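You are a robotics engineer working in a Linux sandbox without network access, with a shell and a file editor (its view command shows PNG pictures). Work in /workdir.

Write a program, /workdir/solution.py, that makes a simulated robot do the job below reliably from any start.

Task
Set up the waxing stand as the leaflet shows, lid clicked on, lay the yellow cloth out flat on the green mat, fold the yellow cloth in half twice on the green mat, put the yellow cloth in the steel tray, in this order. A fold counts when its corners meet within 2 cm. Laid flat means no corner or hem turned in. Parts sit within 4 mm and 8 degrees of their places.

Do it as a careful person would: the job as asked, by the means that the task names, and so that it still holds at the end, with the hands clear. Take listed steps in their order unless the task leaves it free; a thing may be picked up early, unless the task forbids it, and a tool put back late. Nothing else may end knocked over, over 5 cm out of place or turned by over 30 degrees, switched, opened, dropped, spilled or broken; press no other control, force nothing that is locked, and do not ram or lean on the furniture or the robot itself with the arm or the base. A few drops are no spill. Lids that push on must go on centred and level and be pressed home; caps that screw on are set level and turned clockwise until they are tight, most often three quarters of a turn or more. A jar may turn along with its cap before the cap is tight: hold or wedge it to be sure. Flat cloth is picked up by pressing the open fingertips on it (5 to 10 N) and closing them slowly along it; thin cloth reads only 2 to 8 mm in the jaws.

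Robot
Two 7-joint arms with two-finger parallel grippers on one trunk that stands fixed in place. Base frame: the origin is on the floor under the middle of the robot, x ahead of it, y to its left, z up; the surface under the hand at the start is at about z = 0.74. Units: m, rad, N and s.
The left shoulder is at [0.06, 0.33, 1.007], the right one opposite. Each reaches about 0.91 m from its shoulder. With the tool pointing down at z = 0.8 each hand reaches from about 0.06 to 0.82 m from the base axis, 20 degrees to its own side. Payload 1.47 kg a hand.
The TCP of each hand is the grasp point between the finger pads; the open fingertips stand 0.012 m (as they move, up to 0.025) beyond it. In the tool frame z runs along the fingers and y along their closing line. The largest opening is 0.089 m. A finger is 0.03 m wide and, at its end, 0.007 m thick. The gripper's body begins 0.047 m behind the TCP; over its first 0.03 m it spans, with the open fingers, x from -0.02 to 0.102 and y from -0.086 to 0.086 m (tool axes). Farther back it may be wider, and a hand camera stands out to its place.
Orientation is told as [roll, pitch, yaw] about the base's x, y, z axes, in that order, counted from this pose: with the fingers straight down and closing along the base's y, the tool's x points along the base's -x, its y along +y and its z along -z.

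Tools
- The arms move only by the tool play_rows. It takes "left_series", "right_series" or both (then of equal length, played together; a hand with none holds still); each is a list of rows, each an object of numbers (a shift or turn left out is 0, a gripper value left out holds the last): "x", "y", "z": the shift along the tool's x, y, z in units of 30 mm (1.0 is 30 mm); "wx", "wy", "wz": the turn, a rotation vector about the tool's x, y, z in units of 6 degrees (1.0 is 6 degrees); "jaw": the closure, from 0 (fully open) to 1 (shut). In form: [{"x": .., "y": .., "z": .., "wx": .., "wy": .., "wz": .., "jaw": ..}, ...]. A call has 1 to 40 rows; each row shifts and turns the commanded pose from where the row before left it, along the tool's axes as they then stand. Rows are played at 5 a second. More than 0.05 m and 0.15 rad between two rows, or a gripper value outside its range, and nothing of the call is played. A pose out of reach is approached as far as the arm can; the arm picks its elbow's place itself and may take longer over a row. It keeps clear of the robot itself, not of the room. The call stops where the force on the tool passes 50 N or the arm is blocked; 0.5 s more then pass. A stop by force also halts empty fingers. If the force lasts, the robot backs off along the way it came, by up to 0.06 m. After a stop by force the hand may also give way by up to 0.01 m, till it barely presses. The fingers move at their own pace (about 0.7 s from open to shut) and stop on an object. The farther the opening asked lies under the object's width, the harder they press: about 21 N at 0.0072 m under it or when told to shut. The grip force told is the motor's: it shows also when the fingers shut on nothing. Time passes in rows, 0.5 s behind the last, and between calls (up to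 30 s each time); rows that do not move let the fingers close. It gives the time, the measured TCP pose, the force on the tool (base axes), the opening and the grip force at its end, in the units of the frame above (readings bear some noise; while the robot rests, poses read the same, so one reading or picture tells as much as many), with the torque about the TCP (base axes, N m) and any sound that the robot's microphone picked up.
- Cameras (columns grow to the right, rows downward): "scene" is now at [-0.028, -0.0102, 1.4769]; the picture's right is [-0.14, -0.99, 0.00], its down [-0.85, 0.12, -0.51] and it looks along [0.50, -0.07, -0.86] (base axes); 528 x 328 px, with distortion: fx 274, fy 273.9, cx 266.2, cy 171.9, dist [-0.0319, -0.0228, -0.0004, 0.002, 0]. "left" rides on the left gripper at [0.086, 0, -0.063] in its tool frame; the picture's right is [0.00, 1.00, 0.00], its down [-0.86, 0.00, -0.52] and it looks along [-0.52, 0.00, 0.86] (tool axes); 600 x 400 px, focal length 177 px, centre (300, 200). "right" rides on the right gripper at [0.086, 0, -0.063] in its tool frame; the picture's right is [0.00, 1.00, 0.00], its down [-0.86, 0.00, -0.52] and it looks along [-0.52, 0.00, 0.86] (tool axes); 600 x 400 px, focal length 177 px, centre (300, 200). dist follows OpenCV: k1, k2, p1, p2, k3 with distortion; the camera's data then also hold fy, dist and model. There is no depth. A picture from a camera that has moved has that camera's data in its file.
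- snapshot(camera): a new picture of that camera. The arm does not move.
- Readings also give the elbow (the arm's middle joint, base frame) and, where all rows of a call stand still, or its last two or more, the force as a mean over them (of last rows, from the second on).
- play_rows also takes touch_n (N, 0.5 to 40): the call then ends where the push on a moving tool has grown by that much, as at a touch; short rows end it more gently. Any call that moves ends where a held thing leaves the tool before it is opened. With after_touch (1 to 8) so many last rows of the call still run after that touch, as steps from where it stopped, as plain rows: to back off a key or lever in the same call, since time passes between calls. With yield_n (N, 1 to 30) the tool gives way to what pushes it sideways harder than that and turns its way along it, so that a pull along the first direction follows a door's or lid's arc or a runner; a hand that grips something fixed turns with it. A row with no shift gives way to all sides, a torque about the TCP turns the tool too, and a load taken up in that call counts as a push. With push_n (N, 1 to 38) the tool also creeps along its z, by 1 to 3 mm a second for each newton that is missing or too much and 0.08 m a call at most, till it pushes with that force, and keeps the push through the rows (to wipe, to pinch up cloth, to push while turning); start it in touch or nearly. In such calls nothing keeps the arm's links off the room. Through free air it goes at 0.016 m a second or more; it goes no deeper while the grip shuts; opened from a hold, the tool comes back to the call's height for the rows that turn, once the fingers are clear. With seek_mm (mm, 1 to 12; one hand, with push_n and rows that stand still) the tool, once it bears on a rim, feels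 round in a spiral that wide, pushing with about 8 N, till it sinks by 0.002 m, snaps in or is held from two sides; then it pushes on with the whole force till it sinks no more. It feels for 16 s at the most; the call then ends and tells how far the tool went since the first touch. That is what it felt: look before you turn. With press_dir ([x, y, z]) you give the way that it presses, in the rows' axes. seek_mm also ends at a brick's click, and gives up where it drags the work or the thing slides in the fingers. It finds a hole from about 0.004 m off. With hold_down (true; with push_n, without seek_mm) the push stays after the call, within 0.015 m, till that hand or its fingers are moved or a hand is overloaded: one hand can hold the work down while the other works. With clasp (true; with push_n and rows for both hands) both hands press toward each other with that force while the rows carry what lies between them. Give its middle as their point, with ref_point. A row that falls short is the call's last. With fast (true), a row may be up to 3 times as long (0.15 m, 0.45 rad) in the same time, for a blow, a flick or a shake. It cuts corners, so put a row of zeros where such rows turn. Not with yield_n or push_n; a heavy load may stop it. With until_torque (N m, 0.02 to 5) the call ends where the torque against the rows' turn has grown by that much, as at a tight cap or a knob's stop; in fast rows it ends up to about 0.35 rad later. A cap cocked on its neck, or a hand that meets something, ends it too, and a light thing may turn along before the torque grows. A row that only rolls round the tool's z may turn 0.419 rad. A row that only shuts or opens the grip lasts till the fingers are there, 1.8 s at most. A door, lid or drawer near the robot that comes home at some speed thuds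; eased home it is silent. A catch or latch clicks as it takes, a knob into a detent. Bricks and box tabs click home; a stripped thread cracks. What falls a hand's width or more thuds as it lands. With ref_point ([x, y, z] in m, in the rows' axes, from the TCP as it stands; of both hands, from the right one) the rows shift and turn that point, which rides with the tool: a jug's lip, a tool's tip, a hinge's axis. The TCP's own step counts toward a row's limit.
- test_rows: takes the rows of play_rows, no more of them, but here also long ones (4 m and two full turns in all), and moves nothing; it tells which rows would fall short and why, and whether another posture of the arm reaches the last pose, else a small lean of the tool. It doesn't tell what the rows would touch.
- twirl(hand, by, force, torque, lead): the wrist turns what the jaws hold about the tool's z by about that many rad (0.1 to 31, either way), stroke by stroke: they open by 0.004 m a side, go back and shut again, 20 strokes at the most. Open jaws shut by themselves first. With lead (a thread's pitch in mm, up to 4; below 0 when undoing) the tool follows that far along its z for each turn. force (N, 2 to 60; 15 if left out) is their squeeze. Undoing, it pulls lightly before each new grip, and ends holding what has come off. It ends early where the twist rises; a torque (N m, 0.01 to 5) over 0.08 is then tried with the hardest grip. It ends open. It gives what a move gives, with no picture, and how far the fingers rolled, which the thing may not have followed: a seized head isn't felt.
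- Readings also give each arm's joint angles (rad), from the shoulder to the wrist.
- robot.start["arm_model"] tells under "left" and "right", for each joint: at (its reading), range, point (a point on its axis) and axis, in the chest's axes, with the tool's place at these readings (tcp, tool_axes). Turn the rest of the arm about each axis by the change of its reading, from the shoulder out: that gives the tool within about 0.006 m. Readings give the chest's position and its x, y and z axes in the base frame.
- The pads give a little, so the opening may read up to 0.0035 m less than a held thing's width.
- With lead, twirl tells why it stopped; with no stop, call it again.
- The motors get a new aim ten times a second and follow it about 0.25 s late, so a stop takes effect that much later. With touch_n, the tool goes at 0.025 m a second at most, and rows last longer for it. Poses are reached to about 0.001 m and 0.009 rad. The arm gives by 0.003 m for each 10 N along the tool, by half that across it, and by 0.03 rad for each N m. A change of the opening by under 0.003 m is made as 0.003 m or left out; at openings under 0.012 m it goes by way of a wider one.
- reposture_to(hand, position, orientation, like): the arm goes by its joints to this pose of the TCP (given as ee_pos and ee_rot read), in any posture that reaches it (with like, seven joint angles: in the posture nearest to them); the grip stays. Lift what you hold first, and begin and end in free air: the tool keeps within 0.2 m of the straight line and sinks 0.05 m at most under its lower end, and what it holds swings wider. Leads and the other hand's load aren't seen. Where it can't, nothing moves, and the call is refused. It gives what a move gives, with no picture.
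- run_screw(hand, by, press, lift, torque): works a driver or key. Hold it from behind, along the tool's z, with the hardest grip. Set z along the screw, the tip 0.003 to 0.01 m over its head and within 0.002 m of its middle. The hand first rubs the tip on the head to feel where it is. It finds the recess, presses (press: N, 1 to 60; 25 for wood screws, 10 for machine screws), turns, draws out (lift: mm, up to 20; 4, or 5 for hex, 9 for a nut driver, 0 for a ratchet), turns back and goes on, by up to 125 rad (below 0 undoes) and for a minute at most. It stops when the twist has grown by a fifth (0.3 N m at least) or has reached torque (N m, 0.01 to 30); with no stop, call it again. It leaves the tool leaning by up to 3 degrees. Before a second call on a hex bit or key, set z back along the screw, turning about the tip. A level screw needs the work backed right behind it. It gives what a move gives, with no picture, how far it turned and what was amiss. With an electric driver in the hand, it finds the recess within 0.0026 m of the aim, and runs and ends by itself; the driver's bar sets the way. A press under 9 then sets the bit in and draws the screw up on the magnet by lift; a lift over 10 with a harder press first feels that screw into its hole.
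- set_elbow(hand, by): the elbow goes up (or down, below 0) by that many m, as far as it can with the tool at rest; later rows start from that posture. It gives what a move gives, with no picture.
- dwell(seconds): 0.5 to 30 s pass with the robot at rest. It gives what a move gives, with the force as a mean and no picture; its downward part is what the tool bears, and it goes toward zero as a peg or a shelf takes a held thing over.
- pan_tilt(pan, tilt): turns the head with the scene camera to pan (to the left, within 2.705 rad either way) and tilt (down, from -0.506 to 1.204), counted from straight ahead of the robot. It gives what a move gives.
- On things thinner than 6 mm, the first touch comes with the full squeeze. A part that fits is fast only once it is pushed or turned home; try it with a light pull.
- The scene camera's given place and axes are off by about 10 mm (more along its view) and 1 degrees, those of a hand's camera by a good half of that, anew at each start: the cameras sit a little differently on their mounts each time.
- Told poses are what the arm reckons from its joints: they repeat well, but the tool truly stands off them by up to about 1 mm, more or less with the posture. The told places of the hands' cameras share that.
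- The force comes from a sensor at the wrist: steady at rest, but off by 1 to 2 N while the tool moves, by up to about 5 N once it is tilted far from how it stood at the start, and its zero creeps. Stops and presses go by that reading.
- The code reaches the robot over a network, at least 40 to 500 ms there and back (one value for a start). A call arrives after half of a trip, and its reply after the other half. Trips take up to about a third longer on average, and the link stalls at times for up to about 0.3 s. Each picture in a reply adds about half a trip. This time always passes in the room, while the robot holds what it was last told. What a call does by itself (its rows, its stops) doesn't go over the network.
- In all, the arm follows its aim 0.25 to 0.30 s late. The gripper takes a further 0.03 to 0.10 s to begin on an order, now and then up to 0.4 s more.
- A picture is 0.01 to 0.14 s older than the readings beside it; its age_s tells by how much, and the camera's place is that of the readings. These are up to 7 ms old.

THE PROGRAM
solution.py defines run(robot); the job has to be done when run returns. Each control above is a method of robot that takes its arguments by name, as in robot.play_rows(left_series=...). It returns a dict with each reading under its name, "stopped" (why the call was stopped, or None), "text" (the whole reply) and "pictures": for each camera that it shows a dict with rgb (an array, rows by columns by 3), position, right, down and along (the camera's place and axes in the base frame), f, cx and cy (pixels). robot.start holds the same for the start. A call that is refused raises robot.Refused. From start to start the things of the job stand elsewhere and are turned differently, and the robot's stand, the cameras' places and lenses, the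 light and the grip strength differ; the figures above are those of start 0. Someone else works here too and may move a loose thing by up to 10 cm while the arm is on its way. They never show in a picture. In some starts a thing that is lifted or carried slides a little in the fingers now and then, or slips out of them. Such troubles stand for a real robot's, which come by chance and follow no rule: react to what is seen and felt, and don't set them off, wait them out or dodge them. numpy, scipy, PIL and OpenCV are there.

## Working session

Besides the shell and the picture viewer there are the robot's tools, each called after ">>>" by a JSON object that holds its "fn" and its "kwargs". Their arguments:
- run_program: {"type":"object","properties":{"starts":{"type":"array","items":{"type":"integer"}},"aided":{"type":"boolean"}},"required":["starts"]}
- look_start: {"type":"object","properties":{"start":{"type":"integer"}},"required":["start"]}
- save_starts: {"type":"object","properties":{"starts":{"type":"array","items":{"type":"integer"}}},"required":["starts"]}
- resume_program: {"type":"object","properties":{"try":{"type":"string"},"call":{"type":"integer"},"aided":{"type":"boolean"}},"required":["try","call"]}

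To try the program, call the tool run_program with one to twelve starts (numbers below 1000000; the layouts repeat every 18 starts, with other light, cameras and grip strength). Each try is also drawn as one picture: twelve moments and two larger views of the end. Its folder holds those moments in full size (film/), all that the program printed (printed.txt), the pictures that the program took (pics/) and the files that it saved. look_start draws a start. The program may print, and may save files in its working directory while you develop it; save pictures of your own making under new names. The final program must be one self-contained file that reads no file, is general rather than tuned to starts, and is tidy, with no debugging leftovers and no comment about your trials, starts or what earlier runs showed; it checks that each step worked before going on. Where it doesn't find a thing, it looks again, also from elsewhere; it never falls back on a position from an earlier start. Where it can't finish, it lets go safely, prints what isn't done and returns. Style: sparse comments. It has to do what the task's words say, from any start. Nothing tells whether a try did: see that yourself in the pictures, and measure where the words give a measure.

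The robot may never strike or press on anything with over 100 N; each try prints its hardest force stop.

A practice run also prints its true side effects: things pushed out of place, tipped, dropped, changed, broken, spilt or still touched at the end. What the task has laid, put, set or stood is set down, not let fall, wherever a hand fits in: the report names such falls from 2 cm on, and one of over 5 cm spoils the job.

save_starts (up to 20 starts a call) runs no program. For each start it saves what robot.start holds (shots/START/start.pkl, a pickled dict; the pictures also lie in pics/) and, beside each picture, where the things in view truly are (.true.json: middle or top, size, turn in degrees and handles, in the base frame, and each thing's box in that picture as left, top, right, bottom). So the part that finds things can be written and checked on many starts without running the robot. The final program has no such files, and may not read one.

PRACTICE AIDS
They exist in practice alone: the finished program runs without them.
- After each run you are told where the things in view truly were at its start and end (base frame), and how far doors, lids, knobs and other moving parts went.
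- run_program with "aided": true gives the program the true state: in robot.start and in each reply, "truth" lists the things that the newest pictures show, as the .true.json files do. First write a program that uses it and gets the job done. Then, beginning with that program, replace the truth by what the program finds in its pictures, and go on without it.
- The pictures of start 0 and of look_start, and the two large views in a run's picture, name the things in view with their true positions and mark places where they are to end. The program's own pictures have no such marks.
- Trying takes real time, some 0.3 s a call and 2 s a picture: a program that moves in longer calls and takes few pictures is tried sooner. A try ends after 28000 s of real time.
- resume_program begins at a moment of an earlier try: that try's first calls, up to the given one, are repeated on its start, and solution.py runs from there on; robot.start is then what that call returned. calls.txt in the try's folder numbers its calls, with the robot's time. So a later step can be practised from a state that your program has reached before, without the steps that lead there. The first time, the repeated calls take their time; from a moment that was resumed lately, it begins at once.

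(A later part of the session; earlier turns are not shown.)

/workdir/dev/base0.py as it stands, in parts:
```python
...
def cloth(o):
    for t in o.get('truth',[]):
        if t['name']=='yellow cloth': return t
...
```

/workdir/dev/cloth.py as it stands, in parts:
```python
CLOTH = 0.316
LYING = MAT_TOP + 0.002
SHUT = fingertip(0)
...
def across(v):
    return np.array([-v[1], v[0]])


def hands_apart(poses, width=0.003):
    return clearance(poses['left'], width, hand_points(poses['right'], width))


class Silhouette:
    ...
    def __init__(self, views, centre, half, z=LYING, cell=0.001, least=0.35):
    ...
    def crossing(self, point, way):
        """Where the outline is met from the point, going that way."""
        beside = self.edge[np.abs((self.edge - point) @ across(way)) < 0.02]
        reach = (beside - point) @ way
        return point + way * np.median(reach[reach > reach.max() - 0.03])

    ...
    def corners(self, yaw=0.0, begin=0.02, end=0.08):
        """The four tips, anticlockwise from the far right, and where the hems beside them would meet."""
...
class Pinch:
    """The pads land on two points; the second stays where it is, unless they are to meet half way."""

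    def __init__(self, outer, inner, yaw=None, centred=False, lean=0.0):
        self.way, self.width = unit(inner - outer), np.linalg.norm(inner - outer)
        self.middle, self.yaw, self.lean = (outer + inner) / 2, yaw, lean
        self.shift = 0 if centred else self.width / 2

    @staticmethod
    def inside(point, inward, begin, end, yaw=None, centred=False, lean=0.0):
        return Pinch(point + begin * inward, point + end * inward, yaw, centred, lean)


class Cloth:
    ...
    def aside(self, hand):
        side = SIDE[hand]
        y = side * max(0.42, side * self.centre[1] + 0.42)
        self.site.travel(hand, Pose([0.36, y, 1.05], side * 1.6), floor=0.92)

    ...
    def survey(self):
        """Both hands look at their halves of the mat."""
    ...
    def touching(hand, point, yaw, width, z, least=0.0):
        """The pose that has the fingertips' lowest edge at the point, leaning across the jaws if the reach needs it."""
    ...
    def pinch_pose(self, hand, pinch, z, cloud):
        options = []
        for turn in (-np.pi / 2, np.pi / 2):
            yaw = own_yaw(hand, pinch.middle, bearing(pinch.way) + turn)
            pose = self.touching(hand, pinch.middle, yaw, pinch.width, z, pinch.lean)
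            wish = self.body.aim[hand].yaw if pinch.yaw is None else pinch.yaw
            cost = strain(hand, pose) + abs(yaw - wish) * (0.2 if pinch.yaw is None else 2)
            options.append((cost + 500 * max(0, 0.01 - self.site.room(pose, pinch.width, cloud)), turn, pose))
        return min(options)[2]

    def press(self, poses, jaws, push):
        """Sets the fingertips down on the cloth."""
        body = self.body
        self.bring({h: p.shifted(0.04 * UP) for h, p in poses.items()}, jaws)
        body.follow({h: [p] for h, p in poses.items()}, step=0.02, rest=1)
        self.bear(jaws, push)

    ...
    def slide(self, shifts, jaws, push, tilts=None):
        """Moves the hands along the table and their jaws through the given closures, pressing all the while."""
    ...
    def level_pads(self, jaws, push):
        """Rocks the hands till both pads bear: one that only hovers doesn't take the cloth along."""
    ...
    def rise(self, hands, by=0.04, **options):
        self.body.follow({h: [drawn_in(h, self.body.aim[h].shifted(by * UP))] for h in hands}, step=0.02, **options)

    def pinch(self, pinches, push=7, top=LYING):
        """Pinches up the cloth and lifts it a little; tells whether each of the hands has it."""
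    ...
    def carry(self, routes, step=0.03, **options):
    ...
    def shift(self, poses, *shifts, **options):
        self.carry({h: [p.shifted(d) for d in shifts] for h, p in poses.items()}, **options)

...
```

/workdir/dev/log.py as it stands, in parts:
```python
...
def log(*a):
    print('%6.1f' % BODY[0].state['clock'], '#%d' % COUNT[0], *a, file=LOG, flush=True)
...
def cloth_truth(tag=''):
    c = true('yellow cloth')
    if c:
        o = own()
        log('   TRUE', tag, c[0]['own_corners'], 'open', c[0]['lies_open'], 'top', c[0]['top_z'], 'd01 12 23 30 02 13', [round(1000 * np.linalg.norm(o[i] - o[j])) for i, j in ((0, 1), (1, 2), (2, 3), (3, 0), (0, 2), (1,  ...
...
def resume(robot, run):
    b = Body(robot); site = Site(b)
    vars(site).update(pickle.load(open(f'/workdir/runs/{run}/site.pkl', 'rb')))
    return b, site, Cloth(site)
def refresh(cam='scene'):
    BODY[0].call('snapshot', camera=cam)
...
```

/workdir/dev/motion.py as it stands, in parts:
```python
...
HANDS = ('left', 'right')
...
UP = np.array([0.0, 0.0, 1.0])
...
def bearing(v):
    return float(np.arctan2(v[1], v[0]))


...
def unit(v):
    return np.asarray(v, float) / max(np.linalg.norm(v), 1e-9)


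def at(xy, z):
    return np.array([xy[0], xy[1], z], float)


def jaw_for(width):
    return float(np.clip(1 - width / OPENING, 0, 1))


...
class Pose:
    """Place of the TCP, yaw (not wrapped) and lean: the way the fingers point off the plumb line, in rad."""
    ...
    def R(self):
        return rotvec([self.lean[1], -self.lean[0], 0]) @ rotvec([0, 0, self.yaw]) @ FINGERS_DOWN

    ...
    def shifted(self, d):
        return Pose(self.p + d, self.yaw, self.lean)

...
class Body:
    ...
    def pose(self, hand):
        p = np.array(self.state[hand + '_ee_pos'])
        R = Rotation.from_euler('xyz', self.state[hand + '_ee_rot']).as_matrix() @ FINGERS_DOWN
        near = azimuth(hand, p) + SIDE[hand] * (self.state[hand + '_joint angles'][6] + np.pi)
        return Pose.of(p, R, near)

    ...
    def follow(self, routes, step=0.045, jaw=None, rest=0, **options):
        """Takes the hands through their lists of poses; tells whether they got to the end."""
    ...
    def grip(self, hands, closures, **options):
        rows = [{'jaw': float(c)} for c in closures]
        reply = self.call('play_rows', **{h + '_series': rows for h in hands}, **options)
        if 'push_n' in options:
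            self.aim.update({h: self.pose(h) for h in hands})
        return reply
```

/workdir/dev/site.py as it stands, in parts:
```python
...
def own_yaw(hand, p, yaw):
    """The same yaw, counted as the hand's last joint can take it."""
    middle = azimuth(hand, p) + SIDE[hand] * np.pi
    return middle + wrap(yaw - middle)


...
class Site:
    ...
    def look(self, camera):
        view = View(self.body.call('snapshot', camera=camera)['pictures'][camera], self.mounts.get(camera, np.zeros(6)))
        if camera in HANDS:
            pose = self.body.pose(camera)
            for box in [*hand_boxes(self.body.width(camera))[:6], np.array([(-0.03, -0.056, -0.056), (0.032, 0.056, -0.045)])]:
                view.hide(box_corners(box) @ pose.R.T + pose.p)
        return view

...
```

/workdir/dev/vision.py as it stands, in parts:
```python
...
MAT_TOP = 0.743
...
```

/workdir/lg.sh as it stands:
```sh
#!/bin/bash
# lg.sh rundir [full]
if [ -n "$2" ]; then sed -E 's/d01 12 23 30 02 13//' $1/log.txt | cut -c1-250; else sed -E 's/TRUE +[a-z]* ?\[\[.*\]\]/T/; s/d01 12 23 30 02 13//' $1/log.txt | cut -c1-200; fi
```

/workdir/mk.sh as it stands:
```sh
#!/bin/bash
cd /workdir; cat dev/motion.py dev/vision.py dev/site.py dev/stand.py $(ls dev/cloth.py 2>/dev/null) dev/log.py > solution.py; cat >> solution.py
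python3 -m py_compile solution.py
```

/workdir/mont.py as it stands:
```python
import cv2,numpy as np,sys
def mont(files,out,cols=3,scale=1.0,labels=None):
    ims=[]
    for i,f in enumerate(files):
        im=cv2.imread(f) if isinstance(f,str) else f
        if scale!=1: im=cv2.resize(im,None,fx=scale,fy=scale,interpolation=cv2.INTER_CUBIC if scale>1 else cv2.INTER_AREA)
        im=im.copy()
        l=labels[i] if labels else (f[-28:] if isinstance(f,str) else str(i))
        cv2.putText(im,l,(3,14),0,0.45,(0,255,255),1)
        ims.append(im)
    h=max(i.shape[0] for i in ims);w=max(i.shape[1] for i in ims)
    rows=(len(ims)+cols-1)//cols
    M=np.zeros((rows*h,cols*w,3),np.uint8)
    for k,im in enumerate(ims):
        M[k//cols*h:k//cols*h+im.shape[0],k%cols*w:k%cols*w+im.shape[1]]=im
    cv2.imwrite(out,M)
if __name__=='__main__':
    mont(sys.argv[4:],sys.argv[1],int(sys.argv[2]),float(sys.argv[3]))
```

```bash
cd /workdir; cat dev/stand.py
```

```text
PLATE_TOP = 0.748
RING, SLOTS = -0.085, (0.005, 0.095)


class Part:
    """A part of the stand. Each grip is the turn of the hand against the part, the width and a cost."""

    def __init__(self, name, shape, height, grips, finger_floor, seat, foot, entry):
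        self.name, self.shape, self.height, self.grips = name, shape, height, grips
        self.finger_floor, self.seat, self.foot, self.entry = finger_floor, seat, foot, entry
        self.seated = shape.lifted(foot - TABLE)

    def cloud(self, place, foot=TABLE):
        top = min(self.height, self.shape.points[:, 2].max() - TABLE + 0.003)
        return np.r_[prism(self.shape.outline, place, foot, foot + top),
                     prism(circle(0.009, 8), place, foot + top, foot + self.height)]


def all_round(width):
    return [(turn, width, 0) for turn in np.arange(24) * np.pi / 12]


REST = Shape(rectangle(0.016, 0.07), 0.788, 'blue', 0.2, solid_from=0.743)
REST.points[:, 2] = np.interp(np.abs(REST.points[:, 1]), [0.0215, 0.022, 0.027], [0.78, 0.789, 0.794])
REST_GRIPS = [(np.pi / 2, 0.016, 0), (-np.pi / 2, 0.016, 0), (0, 0.07, 1.5), (np.pi, 0.07, 1.5)]
POT = Part('pot', Shape(circle(0.0237), 0.798, 'red', 0.25, rim=True), 0.058, all_round(0.05), 0.026,
           RING, PLATE_TOP, 0.03)
LID = Part('lid', Shape(circle(0.028), 0.756, 'red', 0.3, solid_from=0.742), 0.016, all_round(0.056), 0.0025,
           RING, 0.798, 0.02)
DAUBER = Part('dauber', Shape(circle(0.0205), 0.78, 'orange', 0.15), 0.074, all_round(0.018), 0.045, RING, 0.774, 0.05)
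RESTS = [Part(name, REST, 0.054, REST_GRIPS, 0.017, slot, PLATE_TOP, 0.024)
         for name, slot in zip(('first rest', 'second rest'), SLOTS)]
BILLET = Part('billet', Shape(rectangle(0.14, 0.04), 0.764, 'bright', 0.4, cell=0.003), 0.024,
              [(0, 0.04, 0), (np.pi, 0.04, 0)], 0.003, np.mean(SLOTS), 0.788, 0.024)
BILLET.seated = Shape(BILLET.shape.outline, 0.812, 'warm', 0.04, cell=0.003)
PARTS = [POT, LID, DAUBER, *RESTS, BILLET]


class Stand:
    """Sets up the waxing stand with the left hand."""
    hand = 'left'

    def __init__(self, site):
        self.site, self.body = site, site.body
        self.plate = None
        self.loose = {}
        self.pot_offset = np.zeros(3)
        self.left = list(PARTS)

    def overview(self, attempt=0):
        site = self.site
        spots = ([(0.12, 0.22, 1.6, 0), (0.12, 0.42, 3.1, 0.35), (-0.03, 0.38, 0.6, 0)],
                 [(0.1, 0.05, 1.0, 0), (0.18, 0.3, 3.1, 0.45), (0.05, 0.5, 4.6, 0)])[attempt % 2]
        return [site.look_from(self.hand, at(site.mat[:2] + (x, y), TABLE + 0.31), yaw, np.array([lean, 0]), jaw=1)
                for x, y, yaw, lean in spots]

    def area(self):
        return self.site.mat[:2] + [-0.2, -0.15], self.site.mat[:2] + [0.36, 0.7]

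    def find_parts(self, views):
        self.loose.clear()
        for shape in dict.fromkeys(part.shape for part in reversed(self.left)):
            parts = [part for part in self.left if part.shape is shape]
            for part, place in zip(parts, shape.search(views, *self.area(), len(parts), self.taken_up)):
                self.note(part, shape.fit(views, place, (3, 2))[0])

    def taken_up(self, xy):
        """Where no further part can be standing."""
        taken = self.site.behind_leaflet(xy)
        for place, half in [(self.plate, (0.125, 0.05))] + [
                (self.loose[p.name], p.shape.outline.max(0) + 0.005) for p in self.left if p.name in self.loose]:
            taken |= np.all(np.abs(turned(xy - place[:2], -place[2])) < half, -1)
        return taken

    def note(self, part, place):
        self.loose[part.name] = place
        self.site.obstacles[part.name] = part.cloud(place)

    def find_plate(self, views):
        site = self.site
        for place in PLATE.search(views, *self.area()):
            views = [site.look_from(self.hand, at(placed([[along, 0.0]], place)[0], TABLE + 0.21), place[2] + np.pi / 2)
                     for along in (-0.06, 0.06)]
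            place, share = PLATE.fit(views, place)
            if share > 0.5:
                self.plate = min((place + [0, 0, turn] for turn in (0, np.pi)), key=lambda p: -self.slot_marks(views, p))
                site.obstacles['plate'] = np.r_[
                    prism(circle(0.032), self.seat(RING), PLATE_TOP, 0.77),
                    np.concatenate([prism(rectangle(0.028, 0.084), self.seat(s), PLATE_TOP, 0.762) for s in SLOTS])]
                return True
        return False

    @staticmethod
    def slot_marks(views, place):
        """How much straight edge there is where the outer slot would be with the plate lying this way round."""
        across = np.arange(-0.018, 0.0181, 0.001) + SLOTS[1]
        grid = np.stack(np.meshgrid(across, np.linspace(-0.03, 0.03, 25), [0.758]), -1)[:, :, 0]
        total = 0
        for view in views:
            px = view.project(placed(grid, place))
            if view.shows(px).all():
                total += np.abs(np.median(np.diff(sample(view.tone('bright'), px), axis=1), axis=0)).sum()
        return total

    def seat(self, along):
        return np.r_[placed([[along, 0.0]], self.plate)[0], self.plate[2]]

    def target(self, part):
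        return self.seat(part.seat) + {LID: 1, DAUBER: 0.5}.get(part, 0) * self.pot_offset

    def survey(self, mat_views):
        site = self.site
        for attempt in range(3):
            views = self.overview(attempt)
            site.calibrate(self.hand, mat_views + views)
            if site.leaflet is None:
                site.note_leaflet(views + mat_views[-1:])
            if self.plate is not None or self.find_plate(views):
                self.find_parts(views)
                if len(self.loose) == len(self.left):
                    return
        if self.plate is None:
            raise Trouble('the base plate is not to be seen')

    def inspect(self, shape, place, within):
        """Finds an outline from straight above, near the given place."""
        long = shape.radius > 0.05
        yaw = place[2] + np.pi / 2 if long else None
        if long and np.cos(yaw - azimuth(self.hand, place)) > 0:
            yaw += np.pi
        for _ in range(3):
            view = self.site.look_from(self.hand, at(place, shape.z + (0.2 if long else 0.16)), yaw, jaw=0)
            found = shape.near([view], place, within)
            if found is None or np.linalg.norm(found[:2] - place[:2]) < 0.008:
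                break
            place = found
        return found

    def locate(self, part):
        for attempt in range(4):
            place = self.inspect(part.shape, self.loose[part.name], 0.02) if part.name in self.loose else None
            if place is not None:
                self.note(part, place)
                return place
            self.find_parts(self.overview(attempt))
        raise Trouble(f'the {part.name} is not to be found')

    def holds(self, part, place, foot, turns, width, lean):
        """Poses of the hand that hold the part at this place."""
        depth, drop = min(0.012, part.height / 2), 0.015 * abs(np.sin(lean))
        for turn in turns:
            yaw = own_yaw(self.hand, place, place[2] + turn)
            pose = Pose(at(place, foot + part.finger_floor + depth * np.cos(lean) + drop), yaw, lean * heading(yaw))
            yield pose.shifted((depth - fingertip(width)) * pose.R[:, 2])

    def cost(self, pose, width, cloud, lift):
        cost = max(strain(self.hand, pose), strain(self.hand, pose.shifted(lift * UP)))
        if np.isfinite(cost):
            room = min(self.site.room(pose.shifted(z * UP), width, cloud) for z in (0, lift / 2))
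            cost += 300 * max(0, 0.012 - room) + 50 * (room < 0.001)
        return cost + 0.15 * abs(pose.yaw - self.body.aim[self.hand].yaw)

    def plan(self, part, place, foot):
        """The best pair of poses for taking the part and for setting it in."""
        cloud, seat = self.site.cloud(but=[part.name]), self.target(part)
        around = self.site.cloud(but=[part.name, 'plate'] + [p.name for p in PARTS if p.seat == part.seat])
        best = (np.inf,)
        for lean in sorted(np.arange(-0.9, 0.91, 0.075), key=abs):
            if 5 * abs(lean) > best[0]:
                break
            for width in {grip[1] for grip in part.grips}:
                turns, _, extra = zip(*(grip for grip in part.grips if grip[1] == width))
                gap = min(OPENING, width + 0.022)
                take = min((self.cost(p, gap, cloud, part.height), i, p)
                           for i, p in enumerate(self.holds(part, place, foot, turns, width, lean)))
                if take[0] < best[0]:
                    put = min((self.cost(p, width + 0.012, around, 0.04), i, p)
                              for i, p in enumerate(self.holds(part, seat, part.foot, turns, width, lean)))
                    best = min(best, (take[0] + put[0] + extra[0], width, gap, take[2], put[2]), key=lambda b: b[0])
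        if not np.isfinite(best[0]):
            raise Trouble(f'the {part.name} is out of reach')
        return best[1:]

    def take(self, part, shape, place, foot):
        """Grips the part if it is still at its place; gives its width and the poses here and at its seat."""
        body, site, hand = self.body, self.site, self.hand
        width, gap, take, put = self.plan(part, place, foot)
        above = take.shifted((part.height - part.finger_floor + 0.012) * UP)
        if not site.travel(hand, above, floor=0.85, jaw=jaw_for(gap), but=[part.name]):
            return None
        now = shape.near([site.look(hand)], place, 0.006)
        log('check', part.name, now is not None and (now - place).round(4), 'lean', take.lean.round(2), 'w', width)
        if now is None or np.linalg.norm(now[:2] - place[:2]) > 0.0045:
            return None
        if self.lower(take, 6, step=0.01) < 0.002:
            body.grip([hand], np.linspace(jaw_for(gap), jaw_for(width - 0.01), 5))
            body.grip([hand], [1])
            if self.holding(width):
                return width, take, put
            body.grip([hand], [jaw_for(gap)] * 3)
        body.go(hand, above)
        return None

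    def lower(self, goal, force, step=0.004):
        """Goes down until the hand bears on something, twice to be sure; gives its height over the goal."""
        height = np.inf
        for _ in range(4):
            arrived = self.body.go(self.hand, goal, step=step, rest=1, touch_n=force)
            before, height = height, self.body.pose(self.hand).p[2] - goal.p[2]
            if arrived or before - height < 0.002:
                break
        return height

    def holding(self, width):
        return abs(self.body.width(self.hand) - width + 0.001) < 0.004 and 'left the tool' not in str(self.body.state['stopped'])

    def carry(self, part, width, foot, put):
        site, here = self.site, self.body.aim[self.hand]
        cloud = site.cloud(but=['leaflet'])
        path = np.linspace(here.p[:2], put.p[:2], 20)
        near = np.linalg.norm(cloud[:, None, :2] - path, axis=-1).min(1) < part.shape.radius + 0.03
        floor = cloud[near, 2].max(initial=TABLE) + 0.018 + here.p[2] - foot
        self.body.go(self.hand, here.shifted(0.02 * UP), step=0.01)
        arrived = self.holding(width) and site.travel(self.hand, put.shifted((part.entry + 0.008) * UP), floor, step=0.03)
        return arrived and self.holding(width)

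    def set_in(self, part, put):
        """Lowers the held part into its seat; tells whether it went in."""
        body, hand = self.body, self.hand
        height = self.lower(put.shifted(-0.005 * UP), 4) - 0.005
        log('touch', part.name, round(height, 4))
        if height > (0.011 if part is BILLET else 0.007):
            body.grip([hand], [1] * 3, push_n=8, seek_mm=6, press_dir=[float(v) for v in -put.R[2]])
            height = body.pose(hand).p[2] - put.p[2]
            log('seek', part.name, (body.pose(hand).p - put.p).round(4), body.force(hand))
        return height < (0.016 if part in (POT, DAUBER) else 0.012)

    def press(self, snaps, most):
        """Presses down a millimetre at a time until the lid is heard to snap."""
        start = self.body.aim[self.hand]
        for depth in np.arange(0.001, 0.013, 0.001):
            if self.body.snaps > snaps or self.body.force(self.hand)[2] > most:
                break
            self.body.go(self.hand, start.shifted(-depth * UP), rest=1)

    def press_lid_home(self, place, snaps):
        pose = min((Pose(at(place, LID.seated.z + fingertip(0.036)), own_yaw(self.hand, place, yaw), lean)
                    for yaw in np.arange(12) * np.pi / 6 for lean in [(0, 0)]),
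                   key=lambda p: self.cost(p, 0.036, self.site.cloud(but=['pot', 'lid']), 0.03))
        self.site.travel(self.hand, pose.shifted(0.025 * UP), jaw=jaw_for(0.036), but=['pot', 'lid'])
        self.lower(pose.shifted(-0.003 * UP), 4)
        self.press(snaps, 30)
        self.body.go(self.hand, pose.shifted(0.03 * UP), step=0.015)

    def let_go(self, part, width):
        body, hand = self.body, self.hand
        if body.force(hand)[2] > 3:
            body.go(hand, body.pose(hand))
        body.grip([hand], [jaw_for(width + 0.012)] * 3)
        body.go(hand, body.aim[hand].shifted((part.height - part.finger_floor + 0.02) * UP), step=0.015)

    def put_back(self, part, width, take):
        body, hand = self.body, self.hand
        body.go(hand, body.aim[hand].shifted(0.02 * UP), step=0.01)
        self.site.travel(hand, take.shifted(0.02 * UP), floor=body.aim[hand].p[2] + 0.02, step=0.03)
        self.lower(take.shifted(-0.004 * UP), 4)
        self.let_go(part, width)

    def fit(self, part):
        body, site, hand = self.body, self.site, self.hand
        seat, snaps, misplaced = self.seat(part.seat), body.snaps, None
        for _ in range(7):
            shape, place, foot = misplaced or (part.shape, self.locate(part), TABLE)
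            grip = self.take(part, shape, place, foot)
            if grip is None:
                continue
            width, take, put = grip
            truth(self, part, 'taken')
            misplaced = None
            site.obstacles.pop(part.name, None)
            carried = self.carry(part, width, foot, put)
            truth(self, part, 'carried' if carried else 'LOST')
            if not (carried and self.set_in(part, put)):
                if self.holding(width):
                    self.put_back(part, width, take)
                continue
            if part is LID:
                self.press(snaps, 18)
            self.let_go(part, width)
            site.obstacles[part.name] = part.cloud(seat, part.foot)
            place = self.inspect(part.seated, seat, 0.008 if part is not BILLET else 0.02)
            log('seen', part.name, place is not None and (place - seat).round(4))
            truth(self, part, 'set')
            if place is None:
                self.loose.pop(part.name, None)
            elif part in (DAUBER, BILLET) and np.linalg.norm(place[:2] - self.target(part)[:2]) > 0.0024:
                misplaced = part.seated, place, part.foot
            else:
                for _ in range(2):
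                    if part is LID and body.snaps == snaps:
                        self.press_lid_home(place, snaps)
                if part is LID and body.snaps == snaps:
                    raise Trouble('the lid did not click on')
                if part in (POT, LID):
                    self.pot_offset = np.r_[place[:2] - seat[:2], 0]
                return
        raise Trouble(f'the {part.name} could not be set in')

    def set_up(self):
        while self.left:
            self.fit(self.left[0])
            self.loose.pop(self.left.pop(0).name, None)
```

```bash
cd /workdir; cp dev/cloth.py dev/cloth_v1.py; python3 - <<'E'
import re
s=open('dev/cloth.py').read()
s=s.replace('''    def __init__(self, outer, inner, yaw=None, centred=False, lean=0.0):
        self.way, self.width = unit(inner - outer), np.linalg.norm(inner - outer)
        self.middle, self.yaw, self.lean = (outer + inner) / 2, yaw, lean
''','''    def __init__(self, outer, inner, yaw=None, centred=False, lean=0.0, step=0.0):
        self.way, self.width = unit(inner - outer), np.linalg.norm(inner - outer)
        self.middle, self.yaw, self.lean, self.step = (outer + inner) / 2, yaw, lean, step
''')
s=s.replace('''    def inside(point, inward, begin, end, yaw=None, centred=False, lean=0.0):
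        return Pinch(point + begin * inward, point + end * inward, yaw, centred, lean)
''','''    def inside(point, inward, begin, end, yaw=None, centred=False, lean=0.0, step=0.0):
        return Pinch(point + begin * inward, point + end * inward, yaw, centred, lean, step)
''')
s=s.replace('''            wish = self.body.aim[hand].yaw if pinch.yaw''','''            pose = swung(pose, pinch.step / (pinch.width + 0.007) * pinch.way)
            wish = self.body.aim[hand].yaw if pinch.yaw''')
s=s.replace('''def hands_apart(''','''def swung(pose, lean):
    """The pose leaned further about the shut fingertips."""
    leaned = Pose(pose.p, pose.yaw, pose.lean + lean)
    return leaned.shifted(SHUT * (pose.R[:, 2] - leaned.R[:, 2]))


def hands_apart(''')
open('dev/cloth.py','w').write(s)
E
cat > dev/run_x.py <<'E'
@guarded
def run(robot):
    b,site,c=resume(robot,'038_start0')
    seen=c.survey()
    near,far='right','left'
    meets = seen.corners(begin=0.015, end=0.07)[1]
    hem, fold = (meets[2] + meets[3]) / 2, (meets[0] + meets[1]) / 2
    ahead = unit(fold - hem)
    hem, fold = seen.crossing(hem, -ahead), seen.crossing(fold, ahead)
    left=across(ahead)
    log(hem,fold)
    off=0.015
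    site.look('left')
    c.aside('left')
    ok=c.pinch({near:Pinch.inside(hem+off*left,ahead,-0.007,0.028,-1.57,step=0.002)},push=7)
    site.look(near)
    c.carry({near:[swung(b.aim[near],0.6*ahead).shifted(at(-0.01*ahead,0))]},step=0.02)
    site.look(near); cloth_truth('leaned')
    ok2=c.pinch({far:Pinch.inside(fold+off*left,-ahead,-0.007,0.022,1.57,step=0.002)},push=7)
    site.look(near);site.look(far); cloth_truth('both')
    assert ok and ok2
    c.carry({far:[swung(b.aim[far],-0.3*ahead).shifted(at(0.008*ahead,0))]},step=0.02)
    poses = {h: b.aim[h] for h in HANDS}
    base, left = b.aim[far].p[2], at(across(ahead), 0)
    top, end = MAT_TOP + SHUT + CLOTH / 2 + 0.012 - base, -0.08
    c.shift(poses, top * UP, step=0.02)
    c.shift(poses, top * UP + (end + 0.19) * left, step=0.02, rest=3); refresh(); refresh(near); refresh(far); cloth_truth('hang')
    c.shift(poses, (top - 0.035) * UP + (end + 0.16) * left, (0.778 - base) * UP + end * left, step=0.02); refresh(near); cloth_truth('down')
    b.grip(HANDS, [jaw_for(0.022)])
    b.follow({h: [b.aim[h].shifted(at(k*0.03*ahead,0.01)), b.aim[h].shifted(at(k*0.035*ahead,0.06))] for h,k in ((near,-1),(far,1))}, step=0.012)
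    seen=c.survey()
E
./mk.sh < dev/run_x.py
```

```text
(no output)
```

>>> {"fn": "resume_program", "kwargs": {"try": "runs/048_start0", "call": 137, "aided": true}}

```text
start 0: the program ran to its end; ended at 316 s after 41 calls; force stops 0; side effects: wax cloth is still touched; picture: runs/050_start0/film.png
truly, at the start (base frame, m): wax pot middle [0.537, 0.386, 0.769], turned -16.0 degrees; felt dauber middle [0.383, 0.382, 0.777], turned -5.0 degrees; billet rest middle [0.43, 0.245, 0.767], turned 23.0 degrees; billet rest middle [0.6, 0.287, 0.767], turned -104.0 degrees; sample billet middle [0.55, 0.465, 0.752], turned 175.0 degrees; pot lid middle [0.51, 0.237, 0.748], turned -161.0 degrees; yellow cloth middle [0.429, -0.445, 0.763], its own corners [[0.423, -0.402, 0.745], [0.339, -0.497, 0.774], [0.42, -0.467, 0.774], [0.565, -0.412, 0.741]], 28% lying open; green mat top [0.435, -0.055, 0.743], turned -90.0 degrees; wax tray top [0.403, -0.431, 0.744], turned -117.0 degrees; steel tray middle [0.403, -0.431, 0.752], turned -117.0 degrees; leaflet middle [0.789, 0.153, 0.873], turned -90.0 degrees
truly, at the end (base frame, m): wax pot middle [0.537, 0.386, 0.769], turned -16.0 degrees; felt dauber middle [0.383, 0.382, 0.777], turned -5.0 degrees; billet rest middle [0.43, 0.245, 0.767], turned 23.0 degrees; billet rest middle [0.6, 0.287, 0.767], turned -104.0 degrees; sample billet middle [0.55, 0.465, 0.752], turned 175.0 degrees; pot lid middle [0.51, 0.237, 0.748], turned -161.0 degrees; yellow cloth middle [0.448, 0.094, 0.828], its own corners [[0.404, 0.094, 0.749], [0.477, 0.127, 0.757], [0.471, 0.043, 0.744], [0.428, 0.018, 0.744]], 15% lying open; green mat top [0.435, -0.055, 0.743], turned -90.0 degrees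; wax tray top [0.403, -0.431, 0.744], turned -117.0 degrees; steel tray middle [0.403, -0.431, 0.752], turned -117.0 degrees; leaflet middle [0.789, 0.153, 0.873], turned -90.0 degrees
```

```bash
cd /workdir; ./lg.sh runs/050_start0 1; ls runs/050_start0/pics/*.png | tail -14; python3 mont.py v/a.png 4 0.6 $(ls runs/050_start0/pics/*.png | tail -12)
```

```text
 263.4 #3 survey 0.515 True
 263.4 #3    TRUE  [[0.403, 0.093, 0.757], [0.409, 0.083, 0.747], [0.408, -0.225, 0.744], [0.405, -0.217, 0.752]] open 0.49 top 0.761  [15, 308, 12, 310, 318, 300]
 263.4 #3 [ 0.398  -0.0652] [ 0.555  -0.0623]
 273.6 #8   imbalance [-1.] [np.float64(7.6)]
 275.1 #9   imbalance [0.38] [np.float64(6.1)]
 276.6 #10   imbalance [0.01] [np.float64(5.7)]
 279.2 #11 pinched [(array([ 0.4243, -0.0482,  0.7689]), array([0.03, 0.  ]), 0.0023)]
 280.5 #12 lifted [0.0023]
 280.5 #12    TRUE  [[0.397, 0.087, 0.752], [0.407, 0.087, 0.744], [0.408, -0.224, 0.744], [0.403, -0.213, 0.751]] open 0.49 top 0.766  [13, 311, 14, 300, 311, 300]
 282.4 #15    TRUE leaned [[0.389, 0.086, 0.748], [0.406, 0.088, 0.744], [0.408, -0.224, 0.744], [0.402, -0.213, 0.752]] open 0.48 top 0.763  [18, 312, 15, 299, 311, 301]
 291.6 #19   imbalance [-0.14] [np.float64(6.4)]
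 294.3 #20 pinched [(array([ 0.5379, -0.0485,  0.7687]), array([-0.04, -0.  ]), 0.0053)]
 295.5 #21 lifted [0.0021]
 295.5 #21    TRUE  [[0.389, 0.086, 0.749], [0.406, 0.088, 0.744], [0.408, -0.224, 0.744], [0.402, -0.213, 0.752]] open 0.47 top 0.764  [18, 312, 15, 299, 311, 301]
 295.5 #23    TRUE both [[0.389, 0.086, 0.749], [0.406, 0.088, 0.744], [0.408, -0.224, 0.744], [0.402, -0.213, 0.752]] open 0.47 top 0.764  [18, 312, 15, 299, 311, 301]
 303.0 #30    TRUE hang [[0.387, 0.099, 0.82], [0.536, 0.078, 0.744], [0.52, -0.028, 0.744], [0.402, 0.012, 0.784]] open 0.21 top 0.93  [169, 107, 131, 95, 199, 155]
 307.6 #32    >> play_rows ['left hand out of reach, approached as far as the arm can: row 10 (row 10: the arm is stretched; short by 0.01 m and 0.0 rad)']
 308.5 #33    >> play_rows ['left hand out of reach, approached as far as the arm can: row 1 (row 1: the arm is stretched; short by 0.009 m and 0.0 rad)']
 309.6 #34    >> play_rows ['left hand out of reach, approached as far as the arm can: row 1 (row 1: the arm is stretched; short by 0.011 m and 0.0 rad)']
 309.6 #35    TRUE down [[0.392, 0.007, 0.75], [0.521, 0.044, 0.744], [0.52, -0.027, 0.743], [0.395, -0.023, 0.744]] open 0.3 top 0.782  [134, 71, 125, 31, 133, 143]
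 311.8 #37    >> play_rows ['left hand out of reach, approached as far as the arm can: row 1 (row 1: the arm is stretched; short by 0.009 m and 0.0 rad)']
 315.9 #41 survey 0.19 False
 315.9 #41    TRUE  [[0.404, 0.095, 0.749], [0.478, 0.127, 0.757], [0.471, 0.043, 0.744], [0.428, 0.018, 0.744]] open 0.15 top 0.934  [81, 85, 50, 81, 85, 121]
runs/050_start0/pics/173_right.png
runs/050_start0/pics/175_left.png
runs/050_start0/pics/176_right.png
runs/050_start0/pics/177_left.png
runs/050_start0/pics/187_right.png
runs/050_start0/pics/189_right.png
runs/050_start0/pics/197_right.png
runs/050_start0/pics/198_left.png
runs/050_start0/pics/203_scene.png
runs/050_start0/pics/204_right.png
runs/050_start0/pics/205_left.png
runs/050_start0/pics/210_right.png
runs/050_start0/pics/215_left.png
runs/050_start0/pics/216_right.png
```

View /workdir/v/a.png

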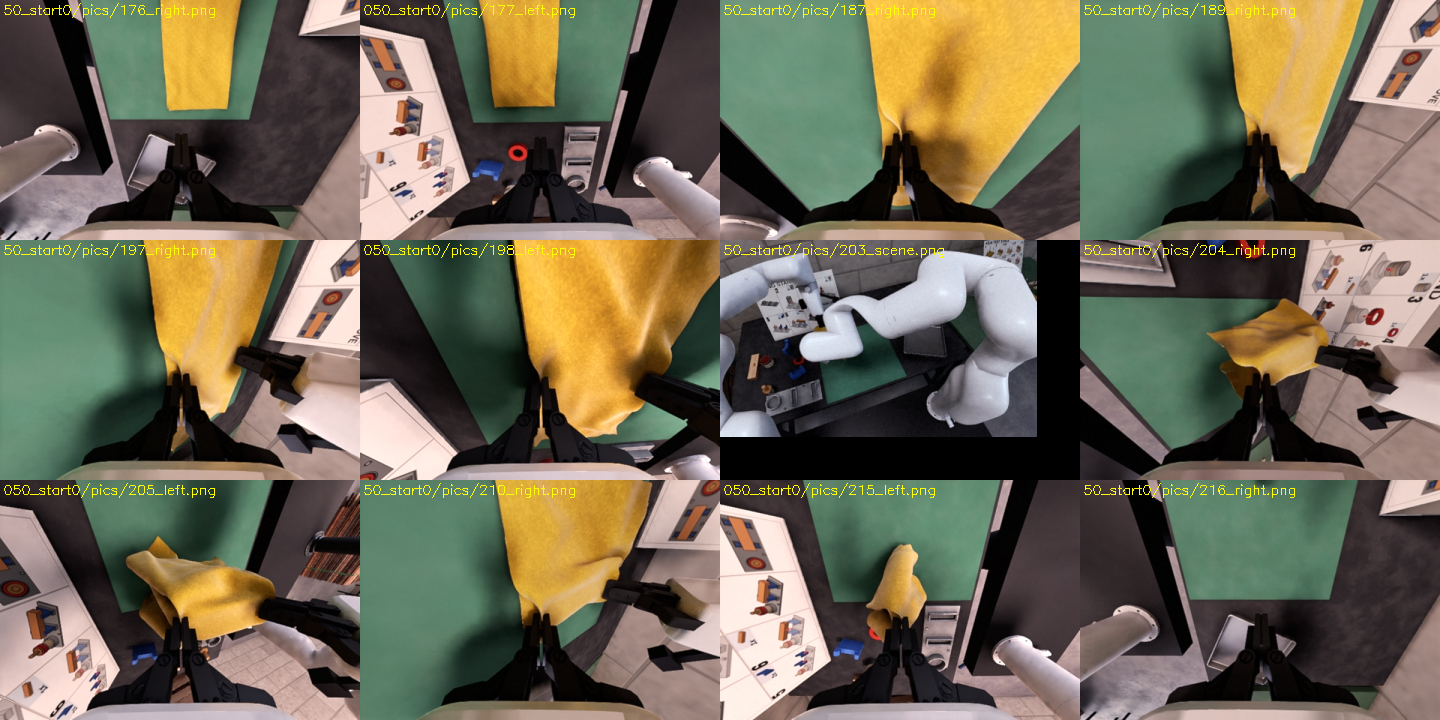

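```bash
cd /workdir; ./lg.sh runs/049_start0 1; ls runs/049_start0/pics/*.png | tail -9
```

```text
 263.4 #3 survey 0.515 True
 263.4 #3    TRUE  [[0.403, 0.093, 0.757], [0.409, 0.083, 0.747], [0.408, -0.225, 0.744], [0.405, -0.217, 0.752]] open 0.49 top 0.761  [15, 308, 12, 310, 318, 300]
 263.4 #3 fold 2 [ 0.398  -0.0653] [ 0.555  -0.0622] [[0.5643, -0.2197], [0.5645, 0.0957], [0.4022, 0.0954], [0.4016, -0.2259]]
 271.7 #6   imbalance [-0.19] [np.float64(4.9)]
 274.9 #9    TRUE dragged [[0.405, 0.089, 0.758], [0.409, 0.088, 0.744], [0.408, -0.225, 0.744], [0.409, -0.21, 0.752]] open 0.5 top 0.761  [15, 313, 17, 299, 314, 298]
 287.4 #14   imbalance [ 0.34 -0.63] [np.float64(8.5), np.float64(7.4)]
 288.9 #15   imbalance [-0.4   0.13] [np.float64(7.2), np.float64(7.1)]
 290.4 #16   imbalance [-0.05  0.29] [np.float64(5.2), np.float64(7.2)]
 291.8 #17   imbalance [0.05 0.11] [np.float64(7.9), np.float64(7.1)]
 299.7 #18 pinched [(array([ 0.4122, -0.0653,  0.772 ]), array([0.31, 0.01]), 0.0057), (array([ 0.5426, -0.0656,  0.7693]), array([0.01, 0.01]), 0.0076)]
 301.5 #19 lifted [0.0021, 0.0017]
 301.5 #19    TRUE  [[0.406, 0.077, 0.755], [0.409, 0.085, 0.744], [0.397, -0.198, 0.744], [0.402, -0.187, 0.753]] open 0.45 top 0.771  [14, 283, 15, 264, 275, 272]
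 306.2 #21    TRUE hang [[0.399, 0.041, 0.779], [0.421, 0.04, 0.751], [0.403, 0.025, 0.774], [0.407, 0.012, 0.782]] open 0.08 top 0.933  [36, 33, 16, 30, 17, 44]
 312.0 #27    TRUE down [[0.4, -0.031, 0.755], [0.417, -0.007, 0.744], [0.399, -0.034, 0.748], [0.402, -0.038, 0.744]] open 0.25 top 0.775  [31, 33, 6, 13, 8, 34]
 325.3 #33 survey 0.281 True
 325.3 #33    TRUE  [[0.406, -0.033, 0.755], [0.422, -0.009, 0.744], [0.4, -0.034, 0.749], [0.402, -0.038, 0.744]] open 0.27 top 0.761  [31, 34, 7, 13, 9, 35]
runs/049_start0/pics/172_right.png
runs/049_start0/pics/174_left.png
runs/049_start0/pics/175_right.png
runs/049_start0/pics/182_right.png
runs/049_start0/pics/197_scene.png
runs/049_start0/pics/198_right.png
runs/049_start0/pics/199_left.png
runs/049_start0/pics/208_left.png
runs/049_start0/pics/209_right.png
```

```bash
cd /workdir; cat >> dev/log.py <<'E'
def variant():
    n = int(open('/workdir/dev/variant').read()); open('/workdir/dev/variant', 'w').write(str(n + 1)); log('VARIANT', n); return n
E
echo 0 > dev/variant
cat > dev/run_x.py <<'E'
@guarded
def run(robot):
    b,site,c=resume(robot,'038_start0')
    v=variant()
    seen=c.survey()
    near,far='right','left'
    meets = seen.corners(begin=0.015, end=0.07)[1]
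    hem, fold = (meets[2] + meets[3]) / 2, (meets[0] + meets[1]) / 2
    ahead = unit(fold - hem)
    hem, fold = seen.crossing(hem, -ahead), seen.crossing(fold, ahead)
    left=across(ahead)
    log(hem,fold)
    c.aside('left')
    drag=0.022 if v<2 else 0.018
    pose = c.touching(near, hem + 0.02 * ahead, own_yaw(near, hem, bearing(ahead)), 0.044, LYING + 0.005)
    c.press({near: pose}, {near: jaw_for(0.044)}, 5)
    c.level_pads({near: jaw_for(0.044)}, 5)
    c.slide({near: drag * ahead}, {near: [jaw_for(0.044)] * 5}, 5)
    c.rise([near]); site.look(near); cloth_truth('dragged')
    if v==0: p=Pinch.inside(hem+0.003*ahead,left,-0.022,0.022,0,True,0.04)
    if v==1: p=Pinch.inside(hem+0.003*ahead,left,-0.014,0.014,0,True,0.04)
    if v==2: p=Pinch.inside(hem+0.015*left,ahead,0.009,0.04,-1.57,step=0.0015)
    ok=c.pinch({near:p},push=7)
    site.look(near)
    c.carry({near:[swung(b.aim[near],0.4*ahead).shifted(at(-0.01*ahead*(v==2),0))]},step=0.02)
    ok2=c.pinch({far:Pinch.inside(fold - 0.013 * ahead, left, -0.022+0.008*(v==1), 0.022-0.008*(v==1), np.pi, True)},push=7)
    assert ok and ok2
    poses = {h: b.aim[h] for h in HANDS}
    base, left = b.aim[far].p[2], at(across(ahead), 0)
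    top, end = MAT_TOP + SHUT + CLOTH / 2 + 0.012 - base, -0.08
    c.shift(poses, top * UP, step=0.02)
    c.shift(poses, top * UP + (end + 0.19) * left, step=0.02, rest=3); refresh(near); cloth_truth('hang')
    c.shift(poses, (top - 0.035) * UP + (end + 0.16) * left, (0.776 - base) * UP + end * left, step=0.02); refresh(near); cloth_truth('down')
    b.grip(HANDS, [jaw_for(0.022)])
    b.follow({h: [b.aim[h].shifted(-0.04 * left + z * UP) for z in (0, 0.05)] for h in HANDS}, step=0.012)
    seen=c.survey()
E
./mk.sh < dev/run_x.py
```

```text
(no output)
```

>>> {"fn": "resume_program", "kwargs": {"try": "runs/048_start0", "call": 137, "aided": true}}

```text
start 0: the program ran to its end; ended at 346 s after 40 calls; force stops 0; side effects: none; picture: runs/051_start0/film.png
truly, at the start (base frame, m): wax pot middle [0.537, 0.386, 0.769], turned -16.0 degrees; felt dauber middle [0.383, 0.382, 0.777], turned -5.0 degrees; billet rest middle [0.43, 0.245, 0.767], turned 23.0 degrees; billet rest middle [0.6, 0.287, 0.767], turned -104.0 degrees; sample billet middle [0.55, 0.465, 0.752], turned 175.0 degrees; pot lid middle [0.51, 0.237, 0.748], turned -161.0 degrees; yellow cloth middle [0.429, -0.445, 0.763], its own corners [[0.423, -0.402, 0.745], [0.339, -0.497, 0.774], [0.42, -0.467, 0.774], [0.565, -0.412, 0.741]], 28% lying open; green mat top [0.435, -0.055, 0.743], turned -90.0 degrees; wax tray top [0.403, -0.431, 0.744], turned -117.0 degrees; steel tray middle [0.403, -0.431, 0.752], turned -117.0 degrees; leaflet middle [0.789, 0.153, 0.873], turned -90.0 degrees
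truly, at the end (base frame, m): wax pot middle [0.537, 0.386, 0.769], turned -16.0 degrees; felt dauber middle [0.383, 0.382, 0.777], turned -5.0 degrees; billet rest middle [0.43, 0.245, 0.767], turned 23.0 degrees; billet rest middle [0.6, 0.287, 0.767], turned -104.0 degrees; sample billet middle [0.55, 0.465, 0.752], turned 175.0 degrees; pot lid middle [0.51, 0.237, 0.748], turned -161.0 degrees; yellow cloth middle [0.488, -0.09, 0.748], its own corners [[0.418, -0.015, 0.757], [0.421, -0.006, 0.744], [0.423, -0.004, 0.744], [0.423, -0.017, 0.744]], 25% lying open; green mat top [0.435, -0.055, 0.743], turned -90.0 degrees; wax tray top [0.403, -0.431, 0.744], turned -117.0 degrees; steel tray middle [0.403, -0.431, 0.752], turned -117.0 degrees; leaflet middle [0.789, 0.153, 0.873], turned -90.0 degrees
```

>>> {"fn": "resume_program", "kwargs": {"try": "runs/048_start0", "call": 137, "aided": true}}

```text
start 0: the program ran to its end; ended at 330 s after 38 calls; force stops 0; side effects: none; picture: runs/052_start0/film.png
truly, at the start (base frame, m): wax pot middle [0.537, 0.386, 0.769], turned -16.0 degrees; felt dauber middle [0.383, 0.382, 0.777], turned -5.0 degrees; billet rest middle [0.43, 0.245, 0.767], turned 23.0 degrees; billet rest middle [0.6, 0.287, 0.767], turned -104.0 degrees; sample billet middle [0.55, 0.465, 0.752], turned 175.0 degrees; pot lid middle [0.51, 0.237, 0.748], turned -161.0 degrees; yellow cloth middle [0.429, -0.445, 0.763], its own corners [[0.423, -0.402, 0.745], [0.339, -0.497, 0.774], [0.42, -0.467, 0.774], [0.565, -0.412, 0.741]], 28% lying open; green mat top [0.435, -0.055, 0.743], turned -90.0 degrees; wax tray top [0.403, -0.431, 0.744], turned -117.0 degrees; steel tray middle [0.403, -0.431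, 0.752], turned -117.0 degrees; leaflet middle [0.789, 0.153, 0.873], turned -90.0 degrees
truly, at the end (base frame, m): wax pot middle [0.537, 0.386, 0.769], turned -16.0 degrees; felt dauber middle [0.383, 0.382, 0.777], turned -5.0 degrees; billet rest middle [0.43, 0.245, 0.767], turned 23.0 degrees; billet rest middle [0.6, 0.287, 0.767], turned -104.0 degrees; sample billet middle [0.55, 0.465, 0.752], turned 175.0 degrees; pot lid middle [0.51, 0.237, 0.748], turned -161.0 degrees; yellow cloth middle [0.502, -0.066, 0.751], its own corners [[0.424, -0.007, 0.763], [0.477, 0.028, 0.744], [0.462, -0.011, 0.744], [0.414, -0.001, 0.744]], 27% lying open; green mat top [0.435, -0.055, 0.743], turned -90.0 degrees; wax tray top [0.403, -0.431, 0.744], turned -117.0 degrees; steel tray middle [0.403, -0.431, 0.752], turned -117.0 degrees; leaflet middle [0.789, 0.153, 0.873], turned -90.0 degrees
```

>>> {"fn": "resume_program", "kwargs": {"try": "runs/048_start0", "call": 137, "aided": true}}

```text
start 0: the program ran to its end; ended at 334 s after 40 calls; force stops 0; side effects: none; picture: runs/053_start0/film.png
truly, at the start (base frame, m): wax pot middle [0.537, 0.386, 0.769], turned -16.0 degrees; felt dauber middle [0.383, 0.382, 0.777], turned -5.0 degrees; billet rest middle [0.43, 0.245, 0.767], turned 23.0 degrees; billet rest middle [0.6, 0.287, 0.767], turned -104.0 degrees; sample billet middle [0.55, 0.465, 0.752], turned 175.0 degrees; pot lid middle [0.51, 0.237, 0.748], turned -161.0 degrees; yellow cloth middle [0.429, -0.445, 0.763], its own corners [[0.423, -0.402, 0.745], [0.339, -0.497, 0.774], [0.42, -0.467, 0.774], [0.565, -0.412, 0.741]], 28% lying open; green mat top [0.435, -0.055, 0.743], turned -90.0 degrees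; wax tray top [0.403, -0.431, 0.744], turned -117.0 degrees; steel tray middle [0.403, -0.431, 0.752], turned -117.0 degrees; leaflet middle [0.789, 0.153, 0.873], turned -90.0 degrees
truly, at the end (base frame, m): wax pot middle [0.537, 0.386, 0.769], turned -16.0 degrees; felt dauber middle [0.383, 0.382, 0.777], turned -5.0 degrees; billet rest middle [0.43, 0.245, 0.767], turned 23.0 degrees; billet rest middle [0.6, 0.287, 0.767], turned -104.0 degrees; sample billet middle [0.55, 0.465, 0.752], turned 175.0 degrees; pot lid middle [0.51, 0.237, 0.748], turned -161.0 degrees; yellow cloth middle [0.513, -0.073, 0.753], its own corners [[0.42, -0.011, 0.751], [0.503, -0.001, 0.787], [0.484, -0.042, 0.744], [0.396, -0.038, 0.744]], 30% lying open; green mat top [0.435, -0.055, 0.743], turned -90.0 degrees; wax tray top [0.403, -0.431, 0.744], turned -117.0 degrees; steel tray middle [0.403, -0.431, 0.752], turned -117.0 degrees; leaflet middle [0.789, 0.153, 0.873], turned -90.0 degrees
```

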